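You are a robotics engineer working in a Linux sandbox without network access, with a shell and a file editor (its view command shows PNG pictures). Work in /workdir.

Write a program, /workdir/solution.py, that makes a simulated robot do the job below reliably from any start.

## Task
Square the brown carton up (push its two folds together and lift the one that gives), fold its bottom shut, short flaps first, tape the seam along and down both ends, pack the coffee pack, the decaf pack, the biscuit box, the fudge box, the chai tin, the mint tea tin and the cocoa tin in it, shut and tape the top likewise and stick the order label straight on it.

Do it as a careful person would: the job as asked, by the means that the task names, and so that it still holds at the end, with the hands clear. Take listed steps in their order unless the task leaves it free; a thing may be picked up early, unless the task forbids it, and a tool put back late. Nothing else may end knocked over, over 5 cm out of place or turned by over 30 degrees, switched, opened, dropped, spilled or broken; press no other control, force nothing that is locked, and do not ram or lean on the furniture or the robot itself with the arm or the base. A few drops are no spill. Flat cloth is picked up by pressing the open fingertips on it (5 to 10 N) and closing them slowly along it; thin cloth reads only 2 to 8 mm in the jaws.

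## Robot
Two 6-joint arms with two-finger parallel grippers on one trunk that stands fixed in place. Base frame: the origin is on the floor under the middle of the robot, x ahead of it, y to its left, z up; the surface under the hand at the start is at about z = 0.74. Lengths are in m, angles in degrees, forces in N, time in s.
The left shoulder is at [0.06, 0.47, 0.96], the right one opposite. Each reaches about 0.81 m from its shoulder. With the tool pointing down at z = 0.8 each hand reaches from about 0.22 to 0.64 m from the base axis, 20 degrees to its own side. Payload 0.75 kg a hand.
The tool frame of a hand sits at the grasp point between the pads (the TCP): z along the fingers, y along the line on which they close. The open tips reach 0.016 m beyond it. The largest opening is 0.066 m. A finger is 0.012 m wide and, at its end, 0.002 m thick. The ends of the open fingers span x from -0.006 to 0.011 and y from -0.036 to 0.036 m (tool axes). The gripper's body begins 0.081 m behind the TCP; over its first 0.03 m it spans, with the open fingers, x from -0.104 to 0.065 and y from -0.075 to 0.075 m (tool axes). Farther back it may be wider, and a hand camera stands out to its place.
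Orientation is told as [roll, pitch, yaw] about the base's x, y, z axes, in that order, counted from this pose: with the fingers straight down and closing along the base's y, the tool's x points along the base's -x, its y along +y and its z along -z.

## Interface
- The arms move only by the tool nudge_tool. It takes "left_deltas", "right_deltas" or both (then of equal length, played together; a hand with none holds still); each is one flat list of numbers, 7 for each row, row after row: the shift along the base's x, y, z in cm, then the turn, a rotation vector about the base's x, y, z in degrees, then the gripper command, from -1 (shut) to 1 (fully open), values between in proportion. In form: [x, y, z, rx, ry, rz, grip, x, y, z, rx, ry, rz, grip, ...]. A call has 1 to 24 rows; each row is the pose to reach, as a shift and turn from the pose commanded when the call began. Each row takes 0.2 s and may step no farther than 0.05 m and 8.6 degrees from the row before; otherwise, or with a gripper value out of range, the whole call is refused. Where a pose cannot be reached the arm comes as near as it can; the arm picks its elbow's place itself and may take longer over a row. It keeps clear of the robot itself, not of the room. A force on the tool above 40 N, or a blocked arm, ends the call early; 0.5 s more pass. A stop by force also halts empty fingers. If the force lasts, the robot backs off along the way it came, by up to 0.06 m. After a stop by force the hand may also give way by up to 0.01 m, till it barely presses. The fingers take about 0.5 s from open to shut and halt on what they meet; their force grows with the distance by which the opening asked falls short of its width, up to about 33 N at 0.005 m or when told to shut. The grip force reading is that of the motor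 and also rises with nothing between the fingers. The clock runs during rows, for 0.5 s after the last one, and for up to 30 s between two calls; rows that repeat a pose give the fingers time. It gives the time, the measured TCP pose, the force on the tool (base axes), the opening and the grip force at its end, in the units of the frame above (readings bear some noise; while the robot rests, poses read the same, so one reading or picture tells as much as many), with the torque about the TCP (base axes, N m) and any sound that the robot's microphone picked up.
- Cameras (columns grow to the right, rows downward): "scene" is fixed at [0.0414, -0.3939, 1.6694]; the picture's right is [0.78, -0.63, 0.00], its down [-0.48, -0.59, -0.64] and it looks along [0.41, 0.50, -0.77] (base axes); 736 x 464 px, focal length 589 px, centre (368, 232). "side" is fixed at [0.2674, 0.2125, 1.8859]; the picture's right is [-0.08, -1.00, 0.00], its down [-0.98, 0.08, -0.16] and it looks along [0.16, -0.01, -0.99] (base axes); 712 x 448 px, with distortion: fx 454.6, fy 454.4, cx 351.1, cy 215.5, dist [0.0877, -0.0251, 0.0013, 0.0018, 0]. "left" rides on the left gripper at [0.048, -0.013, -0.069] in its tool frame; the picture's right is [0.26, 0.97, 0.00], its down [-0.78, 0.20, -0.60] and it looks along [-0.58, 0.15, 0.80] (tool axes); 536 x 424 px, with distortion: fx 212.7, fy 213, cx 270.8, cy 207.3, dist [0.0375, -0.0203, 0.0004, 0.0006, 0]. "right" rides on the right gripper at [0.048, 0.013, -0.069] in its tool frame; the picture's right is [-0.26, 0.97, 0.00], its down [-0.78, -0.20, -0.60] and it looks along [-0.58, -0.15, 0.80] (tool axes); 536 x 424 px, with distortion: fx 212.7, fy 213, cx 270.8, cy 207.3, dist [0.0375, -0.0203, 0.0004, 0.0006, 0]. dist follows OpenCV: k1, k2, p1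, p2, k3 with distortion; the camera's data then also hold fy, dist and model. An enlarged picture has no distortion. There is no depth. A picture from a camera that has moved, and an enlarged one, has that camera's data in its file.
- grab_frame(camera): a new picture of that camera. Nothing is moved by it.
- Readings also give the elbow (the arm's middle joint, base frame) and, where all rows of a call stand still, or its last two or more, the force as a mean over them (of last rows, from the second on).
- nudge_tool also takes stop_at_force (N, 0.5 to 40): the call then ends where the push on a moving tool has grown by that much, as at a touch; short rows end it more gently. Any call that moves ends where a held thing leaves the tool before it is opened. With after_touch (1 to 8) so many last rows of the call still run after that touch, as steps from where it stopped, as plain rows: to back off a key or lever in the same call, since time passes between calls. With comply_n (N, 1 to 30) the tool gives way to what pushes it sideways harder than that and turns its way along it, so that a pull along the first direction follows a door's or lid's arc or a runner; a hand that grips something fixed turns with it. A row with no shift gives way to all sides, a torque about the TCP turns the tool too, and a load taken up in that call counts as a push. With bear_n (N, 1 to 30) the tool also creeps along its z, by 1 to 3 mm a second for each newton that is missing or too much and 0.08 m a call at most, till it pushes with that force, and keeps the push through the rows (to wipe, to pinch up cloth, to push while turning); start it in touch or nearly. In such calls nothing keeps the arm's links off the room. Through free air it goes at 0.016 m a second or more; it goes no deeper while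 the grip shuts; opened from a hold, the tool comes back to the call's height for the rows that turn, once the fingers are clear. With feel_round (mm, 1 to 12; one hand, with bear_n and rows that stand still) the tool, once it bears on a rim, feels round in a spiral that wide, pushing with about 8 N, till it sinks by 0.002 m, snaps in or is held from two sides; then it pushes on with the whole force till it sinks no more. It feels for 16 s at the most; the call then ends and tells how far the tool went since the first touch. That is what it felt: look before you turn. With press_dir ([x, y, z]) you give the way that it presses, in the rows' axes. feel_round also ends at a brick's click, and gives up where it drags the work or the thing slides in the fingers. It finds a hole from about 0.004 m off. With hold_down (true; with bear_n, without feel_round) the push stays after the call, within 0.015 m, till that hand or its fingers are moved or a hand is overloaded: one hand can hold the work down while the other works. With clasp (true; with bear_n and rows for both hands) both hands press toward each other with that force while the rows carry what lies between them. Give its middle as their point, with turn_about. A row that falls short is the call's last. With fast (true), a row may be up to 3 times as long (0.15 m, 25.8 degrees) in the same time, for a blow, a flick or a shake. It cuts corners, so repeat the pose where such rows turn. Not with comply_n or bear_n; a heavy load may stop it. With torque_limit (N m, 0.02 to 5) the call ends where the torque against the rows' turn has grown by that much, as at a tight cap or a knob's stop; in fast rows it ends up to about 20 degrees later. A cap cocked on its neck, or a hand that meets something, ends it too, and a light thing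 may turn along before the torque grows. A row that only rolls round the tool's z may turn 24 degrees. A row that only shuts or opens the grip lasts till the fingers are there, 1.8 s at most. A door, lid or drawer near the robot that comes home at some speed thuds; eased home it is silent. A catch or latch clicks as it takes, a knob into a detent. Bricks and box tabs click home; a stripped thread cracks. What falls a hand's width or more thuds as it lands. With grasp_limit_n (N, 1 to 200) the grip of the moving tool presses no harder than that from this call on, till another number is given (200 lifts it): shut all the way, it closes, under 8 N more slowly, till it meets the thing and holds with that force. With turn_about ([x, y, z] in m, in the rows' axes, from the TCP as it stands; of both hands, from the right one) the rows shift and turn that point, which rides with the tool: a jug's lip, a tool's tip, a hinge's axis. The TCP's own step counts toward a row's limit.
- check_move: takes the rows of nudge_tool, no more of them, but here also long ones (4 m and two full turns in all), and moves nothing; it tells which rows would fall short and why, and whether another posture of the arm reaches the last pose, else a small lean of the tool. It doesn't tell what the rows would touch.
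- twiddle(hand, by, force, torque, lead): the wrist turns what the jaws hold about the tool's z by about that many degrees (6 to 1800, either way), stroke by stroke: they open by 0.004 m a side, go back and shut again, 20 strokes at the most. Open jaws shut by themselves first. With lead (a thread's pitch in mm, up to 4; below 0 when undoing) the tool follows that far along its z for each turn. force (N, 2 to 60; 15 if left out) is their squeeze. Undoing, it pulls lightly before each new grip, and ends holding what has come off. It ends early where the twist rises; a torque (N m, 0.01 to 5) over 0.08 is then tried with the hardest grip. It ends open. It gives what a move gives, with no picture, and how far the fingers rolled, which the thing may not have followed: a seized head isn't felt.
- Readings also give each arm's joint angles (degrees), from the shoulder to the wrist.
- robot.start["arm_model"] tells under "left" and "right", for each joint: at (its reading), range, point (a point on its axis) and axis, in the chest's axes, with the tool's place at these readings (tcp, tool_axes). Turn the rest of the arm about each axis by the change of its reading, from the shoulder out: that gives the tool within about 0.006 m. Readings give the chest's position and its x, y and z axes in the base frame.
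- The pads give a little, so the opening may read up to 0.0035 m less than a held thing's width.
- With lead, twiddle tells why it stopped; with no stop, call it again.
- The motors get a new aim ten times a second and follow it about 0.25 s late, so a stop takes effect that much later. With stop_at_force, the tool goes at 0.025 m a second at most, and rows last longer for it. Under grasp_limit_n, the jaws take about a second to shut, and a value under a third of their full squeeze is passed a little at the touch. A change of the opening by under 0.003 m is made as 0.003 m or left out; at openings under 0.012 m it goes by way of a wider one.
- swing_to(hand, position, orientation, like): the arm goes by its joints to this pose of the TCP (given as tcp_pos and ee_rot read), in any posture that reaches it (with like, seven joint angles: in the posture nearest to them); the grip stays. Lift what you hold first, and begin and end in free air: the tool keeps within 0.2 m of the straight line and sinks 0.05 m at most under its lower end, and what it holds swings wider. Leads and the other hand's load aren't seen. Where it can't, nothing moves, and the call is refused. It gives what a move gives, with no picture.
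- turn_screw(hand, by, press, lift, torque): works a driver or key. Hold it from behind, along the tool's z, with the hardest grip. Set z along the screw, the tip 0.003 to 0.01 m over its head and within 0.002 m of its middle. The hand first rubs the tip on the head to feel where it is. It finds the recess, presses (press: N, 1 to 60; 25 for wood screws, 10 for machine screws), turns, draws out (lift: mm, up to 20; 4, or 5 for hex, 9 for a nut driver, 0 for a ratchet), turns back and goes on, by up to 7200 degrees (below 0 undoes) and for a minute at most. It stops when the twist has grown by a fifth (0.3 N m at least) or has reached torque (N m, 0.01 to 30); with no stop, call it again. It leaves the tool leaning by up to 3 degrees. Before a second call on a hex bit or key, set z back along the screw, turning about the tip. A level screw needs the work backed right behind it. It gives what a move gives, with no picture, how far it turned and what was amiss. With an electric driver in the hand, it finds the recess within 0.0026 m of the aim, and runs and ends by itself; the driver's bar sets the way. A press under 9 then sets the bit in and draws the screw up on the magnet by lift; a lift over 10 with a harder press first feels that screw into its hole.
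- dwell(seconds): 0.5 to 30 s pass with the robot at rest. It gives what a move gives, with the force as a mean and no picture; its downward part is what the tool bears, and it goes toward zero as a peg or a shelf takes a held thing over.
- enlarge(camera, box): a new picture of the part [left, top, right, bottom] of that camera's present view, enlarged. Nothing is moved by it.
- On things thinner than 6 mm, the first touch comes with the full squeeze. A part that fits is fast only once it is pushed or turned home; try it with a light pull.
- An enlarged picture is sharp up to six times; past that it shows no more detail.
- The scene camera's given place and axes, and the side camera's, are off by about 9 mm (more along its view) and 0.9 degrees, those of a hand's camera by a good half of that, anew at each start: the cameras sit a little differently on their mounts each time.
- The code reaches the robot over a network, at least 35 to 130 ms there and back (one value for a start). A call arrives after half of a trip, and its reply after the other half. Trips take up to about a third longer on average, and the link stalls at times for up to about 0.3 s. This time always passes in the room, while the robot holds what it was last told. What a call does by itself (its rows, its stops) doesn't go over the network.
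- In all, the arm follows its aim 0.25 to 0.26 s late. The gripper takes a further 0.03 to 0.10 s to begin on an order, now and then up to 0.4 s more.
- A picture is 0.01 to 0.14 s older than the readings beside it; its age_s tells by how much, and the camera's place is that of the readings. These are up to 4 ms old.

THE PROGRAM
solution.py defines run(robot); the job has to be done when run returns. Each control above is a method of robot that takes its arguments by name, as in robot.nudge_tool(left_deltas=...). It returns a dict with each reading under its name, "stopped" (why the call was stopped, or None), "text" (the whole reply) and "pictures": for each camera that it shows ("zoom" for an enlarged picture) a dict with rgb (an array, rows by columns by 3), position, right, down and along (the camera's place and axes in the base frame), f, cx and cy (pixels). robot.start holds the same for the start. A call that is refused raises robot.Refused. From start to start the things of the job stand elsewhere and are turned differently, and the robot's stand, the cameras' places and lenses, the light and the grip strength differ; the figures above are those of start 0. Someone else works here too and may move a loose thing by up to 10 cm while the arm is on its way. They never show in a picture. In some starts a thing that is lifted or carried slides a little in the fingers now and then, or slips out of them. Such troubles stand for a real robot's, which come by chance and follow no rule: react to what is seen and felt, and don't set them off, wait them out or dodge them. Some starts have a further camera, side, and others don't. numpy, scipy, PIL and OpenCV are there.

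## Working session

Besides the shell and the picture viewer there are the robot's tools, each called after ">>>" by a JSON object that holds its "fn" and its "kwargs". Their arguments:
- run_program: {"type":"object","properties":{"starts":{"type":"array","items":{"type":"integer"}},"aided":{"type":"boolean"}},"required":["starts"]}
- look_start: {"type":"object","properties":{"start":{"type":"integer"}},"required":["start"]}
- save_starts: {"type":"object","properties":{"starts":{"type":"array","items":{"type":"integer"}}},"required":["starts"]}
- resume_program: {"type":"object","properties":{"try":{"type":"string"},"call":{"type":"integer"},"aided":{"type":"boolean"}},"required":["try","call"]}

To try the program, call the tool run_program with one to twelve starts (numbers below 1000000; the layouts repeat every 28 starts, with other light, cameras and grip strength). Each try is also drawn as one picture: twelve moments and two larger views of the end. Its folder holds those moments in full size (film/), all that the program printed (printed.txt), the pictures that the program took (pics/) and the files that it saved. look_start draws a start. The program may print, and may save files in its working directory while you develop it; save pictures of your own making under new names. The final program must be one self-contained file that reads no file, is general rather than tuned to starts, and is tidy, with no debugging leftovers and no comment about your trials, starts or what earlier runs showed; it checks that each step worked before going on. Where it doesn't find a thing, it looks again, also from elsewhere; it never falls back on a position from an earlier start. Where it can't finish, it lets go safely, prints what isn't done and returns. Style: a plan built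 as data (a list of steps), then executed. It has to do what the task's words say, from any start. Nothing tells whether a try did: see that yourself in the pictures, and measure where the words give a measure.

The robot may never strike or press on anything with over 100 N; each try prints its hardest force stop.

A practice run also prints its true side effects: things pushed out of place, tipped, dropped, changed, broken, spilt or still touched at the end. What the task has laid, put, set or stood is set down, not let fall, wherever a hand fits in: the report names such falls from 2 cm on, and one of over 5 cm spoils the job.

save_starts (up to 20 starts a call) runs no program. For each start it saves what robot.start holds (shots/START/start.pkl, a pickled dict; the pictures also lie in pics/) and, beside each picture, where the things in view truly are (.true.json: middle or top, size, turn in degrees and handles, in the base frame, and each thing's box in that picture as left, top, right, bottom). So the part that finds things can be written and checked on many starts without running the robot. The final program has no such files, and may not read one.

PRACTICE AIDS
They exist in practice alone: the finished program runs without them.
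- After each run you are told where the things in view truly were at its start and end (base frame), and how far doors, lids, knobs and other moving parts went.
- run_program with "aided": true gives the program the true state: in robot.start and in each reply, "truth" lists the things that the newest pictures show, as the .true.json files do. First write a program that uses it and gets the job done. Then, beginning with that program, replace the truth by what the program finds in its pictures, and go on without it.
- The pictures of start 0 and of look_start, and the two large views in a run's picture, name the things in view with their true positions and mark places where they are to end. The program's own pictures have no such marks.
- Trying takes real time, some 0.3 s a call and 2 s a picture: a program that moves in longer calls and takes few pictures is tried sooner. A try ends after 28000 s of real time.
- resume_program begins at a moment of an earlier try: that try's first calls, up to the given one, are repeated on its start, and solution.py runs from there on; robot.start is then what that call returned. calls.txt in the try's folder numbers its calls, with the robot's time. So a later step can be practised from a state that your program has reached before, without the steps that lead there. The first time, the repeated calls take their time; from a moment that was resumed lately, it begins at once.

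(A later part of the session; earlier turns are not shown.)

```bash
cd /workdir && sed -n 1841,2240p solution.py
```

```text
def packing_carton():
    """The carton as it is to stand for packing."""
    carton = Carton()
    carton.lying = False
    carton.arrange(np.r_[SPOT, PACKING_YAW, 90, np.full(4, 90), np.zeros(4)])
    return carton


class Packer(Taper):
    """Moves the goods."""

    def picks(self, item, blocks, pose=None):
        """The free ways to take a good by its long sides: (score, (arm, the good's turn that the grasp is told in, grasp))."""
        spare = 0.4 * (item.size[0] - item.size[1])
        for arm in self.arms:
            room = self.rig.clearance(arm, 0.064, blocks)
            for along, tilt, yaw in product({0.0, -spare, spare}, (0, -12, 12, -24, 24, -33, 33, -41, 41, -48, 48), range(0, 360, item.period)):
                turn, grasp = Pose(R=rot(Z, yaw)), fingertip(vec(along, 0, item.size[2] - 0.018), tool_axes(lean(tilt, 0), Y))
                way = way_down((pose or item.pose) @ turn @ grasp)
                score = ease(arm, way[::-1]) and room(way[0]) > 0.01 and ease(arm, way[:0:-1], room, 8)
                if score:
                    yield score - abs(along) / 0.01 - 2 * (tilt / 30) ** 2, (arm, turn, grasp)

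    def nudges(self, item, blocks):
        """The free ways to draw or turn a good on the table, best so that it can then be gripped: (score, (arm, way, force, its pose then))."""
        arm = min(self.arms, key=lambda arm: norm(item.pose.p - arm.shoulder))
        room, out = self.rig.clearance(arm, 0, blocks), math.degrees(math.atan2(*(item.pose.p - arm.shoulder)[1::-1]))
        shifts = [-length * heading(out + aside) for length, aside in product((0.05, 0.09, 0.13), (0, 30, -30, 55, -55))]
        moves = [(item.pose.shifted(shift), partial(way_along, item, shift), 2 * unit(shift) - 4 * Z, norm(shift) / 0.05) for shift in shifts]
        moves += [(pushed_round(item, *manner), partial(way_round, item, *manner), np.zeros(3), 3 + manner[2] / 30)
                  for manner in product((1, -1), (1, -1), (25, 40, 55, 70))]
        for pose, way_for, force, cost in moves:
            gap = gap_to(blocks[1:], np.vstack([item.pose.toward(pose, share) @ item.balls[:, :3] for share in (0.5, 0.75, 1)]))
            then = sorted(score for score, _ in self.picks(item, blocks, pose)) if gap > 0.03 else []
            gain = then[-1] + min(len(then), 12) / 2 if then else -60 * norm(pose.p - arm.shoulder)
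            for tilt, roll in product((15, 25, 33, 41), (1, -1)) if then or (gap > 0.03 and force.any()) else []:
                way = way_for(tool_axes(lean(tilt, out), roll * heading(out + 90)))
                score = ease(arm, way) and ease(arm, way, room, 6)
                if score:
                    yield score + gain + min(gap, 0.06) / 0.005 - tilt / 8 - cost, (arm, way, force, pose)

    def plan_packing(self, item, carton):
        """The best pick that takes a good straight into a carton, if there is one."""
        best = (-np.inf, None)
        for score, (arm, turn, grasp) in sorted(self.picks(item, self.obstacles(item, self.carton) + carton.bulk()), key=lambda pick: -pick[0]):
            way = score + 16 > best[0] and way_in(arm, carton.top, item, grasp)
            if way and score + way[0] > best[0]:
                best = (score + way[0], (arm, turn, grasp))
        return best[1]

    def lift(self, item, choose):
        """Takes a good up by the pick that `choose` gives; gives the arm that has it."""
        rig = self.rig

        def plan():
            arm, turn, grasp = pick = choose()
            self.stand_back(rig.other(arm))
            return {arm: way_down(item.pose @ turn @ grasp)[:2]}, pick

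        arm, turn, grasp = self.approach(item, plan)
        way = way_down(item.pose @ turn @ grasp)
        rig.move(arm, way[1], way[2], speed=0.08)
        if not -0.008 < rig.grip(arm, 0, hold=9, grasp_limit_n=12) - item.size[1] < 0.007:
            raise Failed("the %s isn't between the fingers" % item.name)
        item.on_table = False
        arm.carry(item, grasp.inv())
        rig.push(arm, way[1], way[0], speed=0.1)
        return arm

    def nudge(self, item):
        """Draws or turns a good with a fingertip to where it can be gripped."""
        rig = self.rig

        def plan():
            arm, way, force, pose = best_of(self.nudges(item, self.obstacles(item)), "reach the " + item.name)
            self.stand_back(rig.other(arm))
            return {arm: way[:2]}, (arm, [item.pose.inv() @ hand for hand in way], force, pose)

        arm, way, force, pose = self.approach(item, plan)
        way = [item.pose @ hand for hand in way]
        rig.grip(arm, 0, grasp_limit_n=200)
        rig.move(arm, way[1], way[2], speed=0.06)
        rig.push(arm, *way[3:], load=[force * Z] + [force] * (len(way) - 5) + [np.zeros(3)], speed=0.04)
        item.arrange(place_of(pose))
        self.find(item)

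    def spare_place(self, arm, busy):
        """The hand's way to a free place, outside some circles, from where the good that it holds can be packed."""
        item, carton, blocks = arm.holds, self.carton, self.obstacles()[1:]
        room, came_from = self.rig.clearance(arm, 0.066, blocks), item.state
        busy = busy + [(SPOT, WORK_RADIUS + 0.06)] + [(carton.state[:2] + (0, y), 0.13) for y in (-0.3, 0.17) if carton.lying]
        spots = [vec(x, y, TABLE) for x in np.arange(0.29, 0.63, 0.025) for y in np.arange(-0.45, 0.56, 0.025)
                 if all(norm(at - (x, y)) > radius for at, radius in busy)]
        cost = lambda spot: (norm(spot[:2] - came_from[:2]) - 5 * min(gap_to(blocks, [spot]), 0.09)
                             + 3 * max(0.55, min(norm((spot - other.shoulder)[:2]) for other in self.arms)))
        for spot in sorted(spots, key=cost)[:80]:
            for yaw in range(0, 360, 30):
                item.arrange([*spot[:2], yaw])
                way = way_down(item.pose @ arm.in_hand.inv())
                free = gap_to(blocks, item.pose @ item.balls[:, :3]) > 0.045 and ease(arm, way[::-1])
                if free and (ease(arm, way, room) or 0) > 7 and self.plan_packing(item, packing_carton()):
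                    return way
        raise Failed("there is no place for the " + item.name)

    def put_aside(self, arm, *busy):
        way = self.spare_place(arm, list(busy))
        self.rig.travel({arm: way[:2]})
        self.rig.settle(arm)
        self.set_down(arm, way[2], 0.066)
        self.rig.move(arm, way[1], way[0], speed=0.12)

    def can_move(self, item, blocks):
        return any(self.picks(item, blocks)) or any(self.nudges(item, blocks))

    def fetch(self, item):
        """Brings a good to where it is out of the way and easier to pack from, or else the neighbour that hems it in."""
        busy = []
        if not self.can_move(item, self.obstacles(item)):
            busy.append((item.state[:2], 0.25))
            near = sorted((other for other in self.goods.values() if other is not item and other.on_table and other.gap(item.state) < 0.2
                           and self.can_move(other, self.obstacles(other))), key=lambda other: other.gap(item.state))
            item = next((other for other in near if self.can_move(item, self.obstacles(item, other))), (near + [item])[0])
        if any(self.picks(item, self.obstacles(item))):
            self.put_aside(self.lift(item, lambda: best_of(self.picks(item, self.obstacles(item)), "take the " + item.name)), *busy)
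        else:
            self.nudge(item)

    def in_the_way(self):
        """The goods that lie where the carton is to be worked on, or that no hand could get at once it stands there."""
        blocks = ROOM + packing_carton().bulk()
        return [item for item in self.goods.values() if item.gap(SPOT) < WORK_RADIUS or not self.can_move(item, blocks)]

    def make_room(self):
        for item in self.in_the_way():
            for _ in range(3):
                if item in self.in_the_way():
                    self.fetch(item)

    def has_room(self):
        return not self.in_the_way()

    def lower(self, arm, above, low):
        """Lowers a good into the carton in short steps, and a little aside if it or the hand meets something; gives where to let go."""
        x, y = np.round(np.array(SLOTS[arm.holds.name]) / 0.06)
        for aside in ((0, 0, 0), (-x, -y or 1, 0), (-x, -2 * y or -1, 0)):
            shift = 0.006 * self.carton.top.R @ aside
            self.rig.move(arm, above.shifted(shift), speed=0.12)
            self.rig.settle(arm)
            for height in (0.08, 0.06, 0.04, 0.02):
                self.rig.move(arm, low.shifted(shift + height * Z), speed=0.1)
                if arm.pose.p[2] - arm.aim.p[2] > 0.007:
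                    self.rig.push(arm, arm.aim)
                if arm.pose.p[2] - arm.aim.p[2] > 0.007:
                    break
            else:
                return low.shifted(shift)
        if arm.pose.p[2] - low.p[2] > 0.04:
            raise Failed("the %s doesn't go down into the carton" % arm.holds.name)
        return arm.aim

    def pack(self, name):
        rig, item, carton = self.rig, self.goods[name], self.carton

        def choose():
            for _ in range(4):
                pick = self.plan_packing(item, carton)
                if pick:
                    return pick
                self.fetch(item)
            raise Failed("there is no way to pack the " + name)

        arm = self.lift(item, choose)
        way = way_in(arm, carton.top, item, arm.in_hand.inv())[1]
        rig.travel({arm: way[:1]})
        if not self.confirm(carton, [rig.look(rig.other(arm))]):
            raise Failed("the carton has moved")
        low = self.lower(arm, *way[1:])
        upright = (low @ arm.in_hand).R[:, 2]
        self.set_down(arm, low, 0.066 if upright[2] < 0.99 else item.size[1] + 0.008)
        item.on_table = False
        rig.push(arm, low.shifted(0.022 * upright), way[1], way[0], speed=0.12)

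    def sees_inside(self, item):
        """Looks down into the carton for a good."""
        floor = self.carton.top @ Pose(FLOOR * Z)
        for arm in self.arms:
            for x, y, z in ((0, 0.01, 0.34), (-0.05, 0.04, 0.33), (0.03, 0.07, 0.33)):
                pose = self.rig.vantage(arm, floor.p, [floor.p + vec(x, y * arm.side, z)])
                if pose:
                    self.rig.travel({arm: [pose, pose]}, grip=1)
                    views = [self.rig.look(arm)]
                    for area in (around(floor @ (*SLOTS[item.name], 0), 0.02), around(floor.p, 0.11)):
                        place, fit = search(views, item, area)
                        if fit > 0.4 and np.all(np.abs(floor.inv() @ vec(*place[:2], TABLE))[:2] < (LENGTH / 2 - 0.01, WIDTH / 2 - 0.01)):
                            return True
            self.stand_back(arm)
        return False

    def is_packed(self, name):
        """Looks for a good where it was left, in the carton or on the table, and if it isn't seen there, in the other place."""
        item = self.goods[name]
        here, there = (self.seek, self.sees_inside) if item.on_table else (self.sees_inside, self.seek)
        if not here(item) and there(item):
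            item.on_table = not item.on_table
        return not item.on_table


# ---------------------------------------------------------------- the job: the label

LABEL_PLACE = Pose((0, -0.04, BOARD / 2))  # on the carton's top, beside the seam
LABEL_BEND = vec(-0.019, 0, 0)  # where the label bends when its free end is raised


class Labeller(Packer):
    """Takes the label from its feeder and sticks it on."""

    is_laid = False

    def lookalikes(self):
        """Those and the label, once it hides a part of the carton."""
        return super().lookalikes() + ([self.carton.top @ LABEL_PLACE @ block((0.13, 0.09, 0.001))] if self.is_laid else [])

    def take_label(self):
        """Pinches the label's free end, bending it up, and peels the label off its feeder."""
        rig, right, label = self.rig, self.right, self.label
        sheet = lambda short=0.0: label.pose @ Pose((-short, 0, label.size[2]))
        beside = lambda frame, grip, *way: [frame @ Pose((x, 0, z)) @ grip for x, z in way]
        coming, leaving = [(-0.08, 0.05), (-0.04, -0.012), (-0.004, -0.012)], [(-0.02, 0.004), (-0.07, 0.045), (-0.09, 0.105)]

        def plan():
            room, options = rig.clearance(right, 0.03, self.obstacles(label)), []
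            for tilt, skew, roll in product((30, 35, 42), (10, -10, 20, -20, 30, -30), (1, -1)):
                grip = Pose(LABEL_BEND, rot(Y, tilt)) @ fingertip(-0.022 * X, rot(Z, skew) @ tool_axes(X, roll * Z))
                scores = [ease(right, beside(sheet(), grip, *coming, *leaving), room),
                          ease(right, beside(self.carton.top @ LABEL_PLACE, grip, (0.024, 0.1), (0, 0), (-0.06, 0.04)))]
                options.append((less(all(scores) and sum(scores) or None, abs(tilt - 35) / 3 + abs(skew) / 10), grip))
            grip = best_of(options, "take the label")
            return {right: beside(sheet(), grip, coming[0])}, grip

        self.stand_back(self.left)
        grip = self.approach(label, plan)
        self.size_up_label()
        rig.move(right, right.aim, right.aim, *beside(sheet(), grip, coming[1]), grip=jaws(0.03), speed=0.1, grasp_limit_n=200)
        rig.settle(right)
        for short in (0, 0.01, 0.02):
            rig.move(right, *beside(sheet(short), grip, coming[2]), speed=0.05)
            rig.settle(right)
            rig.push(right, sheet(short) @ grip, grip=-1, hold=3)
            if right.opening < 0.003:
                right.carry(label, (Pose(label.size[2] * Z) @ grip).inv())
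                return rig.push(right, *beside(sheet(short), grip, *leaving))
            rig.grip(right, 0.03)
        raise Failed("the fingers catch the label's feeder")

    def size_up_label(self):
        """Fits the label's height too to a close look, since at that slant a small error in the hand's height puts it far off."""
        label, known = self.label, self.label.state
        label.arrange(np.r_[known, 0])
        if refine([self.rig.look(self.right)], label, (0.03, 0.03, 6, 0.02)) < 0.7:
            label.arrange(known)
        label.state = label.state[:3]

    def has_label(self):
        """Whether the hand has pinched the label and the feeder shows it no more."""
        known = self.label.state
        if refine([self.rig.look(self.right)], self.label) > 0.7:
            self.right.carry()
        self.label.arrange(known)
        return self.right.holds is self.label

    def finger_on_label(self, x, z=0.0):
        return self.carton.top @ LABEL_PLACE @ fingertip(vec(x, 0, z), tool_axes(lean(52, -80), -X))

    def lay_label(self):
        """Lays the hanging label down from its far end, and holds it with one finger while the other hand lets go."""
        rig, left, right, finger = self.rig, self.left, self.right, self.finger_on_label
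        if not right.holds:
            return
        grip = Pose(-self.label.size[2] * Z) @ right.in_hand.inv()
        hand = lambda *way: [self.carton.top @ LABEL_PLACE @ Pose((x, 0, z)) @ grip for x, z in way]
        rig.travel({right: hand((0.024, 0.11))}, speed=0.15, spin=30)
        if not self.confirm(self.carton, [rig.look(left)]):
            self.watch(left)
        rig.move(right, *hand((0.024, 0.077)), speed=0.1)
        rig.settle(right)
        rig.push(right, *hand((0.024, 0.052), (0.008, 0.027), (-0.001, 0.007)))
        right.carry()
        self.is_laid = True
        rig.travel({left: [finger(0.03, 0.05), finger(0.03, 0.015)]}, grip=-1)
        rig.settle(left)
        rig.push(left, finger(0.03), load=-8 * Z)
        rig.grip(right, 0.01, hold=2)
        rig.push(right, *hand((-0.016, 0.007), (-0.034, 0.009), (-0.064, 0.04)))
        rig.move(left, finger(0.03, 0.03))

    def smooth_label(self):
        rig, left, finger = self.rig, self.left, self.finger_on_label
        self.stand_back(self.right)
        rig.travel({left: [finger(0.045, 0.03), finger(0.045, 0.015)]}, grip=-1)
        rig.push(left, finger(0.045), finger(0.0), finger(-0.045), load=-8 * Z)
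        rig.move(left, finger(-0.045, 0.05))

    def is_labelled(self):
        """Whether the label lies flat and straight on the carton's top."""
        self.stand_back(*self.arms)
        views, top = [self.rig.look(arm) for arm in self.arms], self.carton.top @ Pose(Z * BOARD / 2)
        stuck = order_label(top.p[2] - TABLE)
        if not self.pick_out(stuck, views, around(top.p, 0.1)):
            return False
        return abs(wrap(stuck.state[2] - self.carton.state[2], 90)) < 6


# ---------------------------------------------------------------- the plan


class Job(Labeller):
    def let_go(self):
        """Draws the hands back from whatever they are at, and sets down what they still hold."""
        rig = self.rig
        for arm in self.arms:
            if arm.holds and arm.holds is not self.label and rig.grip(arm, 0, hold=9) < 0.01:
                arm.holds.on_table = arm.holds.has_fallen = True
                arm.holds.arrange(place_of(arm.pose @ arm.in_hand))
                arm.carry()
            if not arm.holds:
                rig.grip(arm, max(0.04, arm.opening), grasp_limit_n=200)
            room, pose = rig.clearance(arm, arm.opening), arm.aim
            ways = [[pose.back(0.05).shifted(0.03 * Z)], [pose.shifted(0.06 * Z)], [pose.back(0.04)], [pose.shifted(0.1 * Z), pose.shifted(0.2 * Z)],
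                    [pose.shifted(0.025 * X + 0.01 * Z), pose.shifted(0.03 * X + 0.08 * Z)]]
            way = max((way for way in ways if ease(arm, way)), default=[pose],
                      key=lambda way: min(room(way[-1]), 0.02) + min(room(pose.toward(way[0], 0.5)), 0.01))
            rig.move(arm, *way, speed=0.1)
        for arm in self.arms:
            if arm.holds in self.goods.values():
                self.put_aside(arm)
        if not self.gun.on_table:
            self.put_gun()

    def recover(self):
        self.let_go()
        if self.gun.has_fallen:
            self.seek(self.gun)
        if self.carton.pose:
            self.watch()


SHUT_AND_TAPE = [(Job.fold_long,), (Job.take_gun,), (Job.tape,), (Job.put_gun,)]
GUN_BACK = ("see that the gun is back in its place", [(Job.put_gun,)], (Job.is_gun_back,))
# stages: what is to be done, the steps that do it, and the check that tells whether it is
PLAN = [
    ("find the things", [(Job.survey,)], (Job.are_found,)),
    ("make room for the carton", [(Job.make_room,)], (Job.has_room,)),
    ("square the carton up", [(Job.free_fold,), (Job.square,)], (Job.is_square,)),
    ("stand it up", [(Job.stand_up,)], (Job.is_standing,)),
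    ("fold the bottom's short flaps", [(Job.shift, 90, 0.02), (Job.fold_short, 150, (45, 0))], (Job.are_folded, SHORT, 70)),
    ("shut and tape the bottom", [(Job.shift, -18, 0.02), *SHUT_AND_TAPE], (Job.is_taped,)),
    GUN_BACK,
    ("turn the carton over", [(Job.turn_over,)], (Job.is_open_side_up,)),
    *[("pack the " + name, [(Job.watch,), (Job.shift, PACKING_YAW, 0.003), (Job.pack, name)], (Job.is_packed, name)) for name in SLOTS],
    ("fold the top's short flaps", [(Job.watch,), (Job.shift, -68, 0.003), (Job.fold_short, 122, (32, 8))], (Job.are_folded, SHORT, 55)),
    ("fold a long flap over them", [(Job.trap_short,)], (Job.are_folded, LONG[:1], 25)),
    ("shut and tape the top", [(Job.shift, -18, 0.003), *SHUT_AND_TAPE], (Job.is_taped,)),
    ("take the label", [(Job.take_label,)], (Job.has_label,)),
    ("stick it on", [(Job.lay_label,), (Job.smooth_label,)], (Job.is_labelled,)),
    GUN_BACK,
]
TRIES = 5


def do_stage(job, name, steps, check):
    """Does a stage's steps till its check is passed; after a mishap, the check tells whether they are still needed."""
    call = lambda step, *arguments: step(job, *arguments)
    for job.attempt in range(TRIES):
        try:
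            if job.attempt:
                job.recover()
                if call(*check):
                    return True
            for step in steps:
                call(*step)
            if call(*check):
                return True
            print("%s: it didn't work" % name)
        except Exception as trouble:
            print("%s: %s" % (name, trouble))
    return False


def run(robot):
    job = Job(robot)
    for done, stage in enumerate(PLAN):
        if not do_stage(job, *stage):
            print("Not done: " + "; ".join(name for name, _, _ in PLAN[done:]))
            try:
                job.let_go()
            except Exception as trouble:
                print("letting go: %s" % trouble)
            return
    print("Done.")
```

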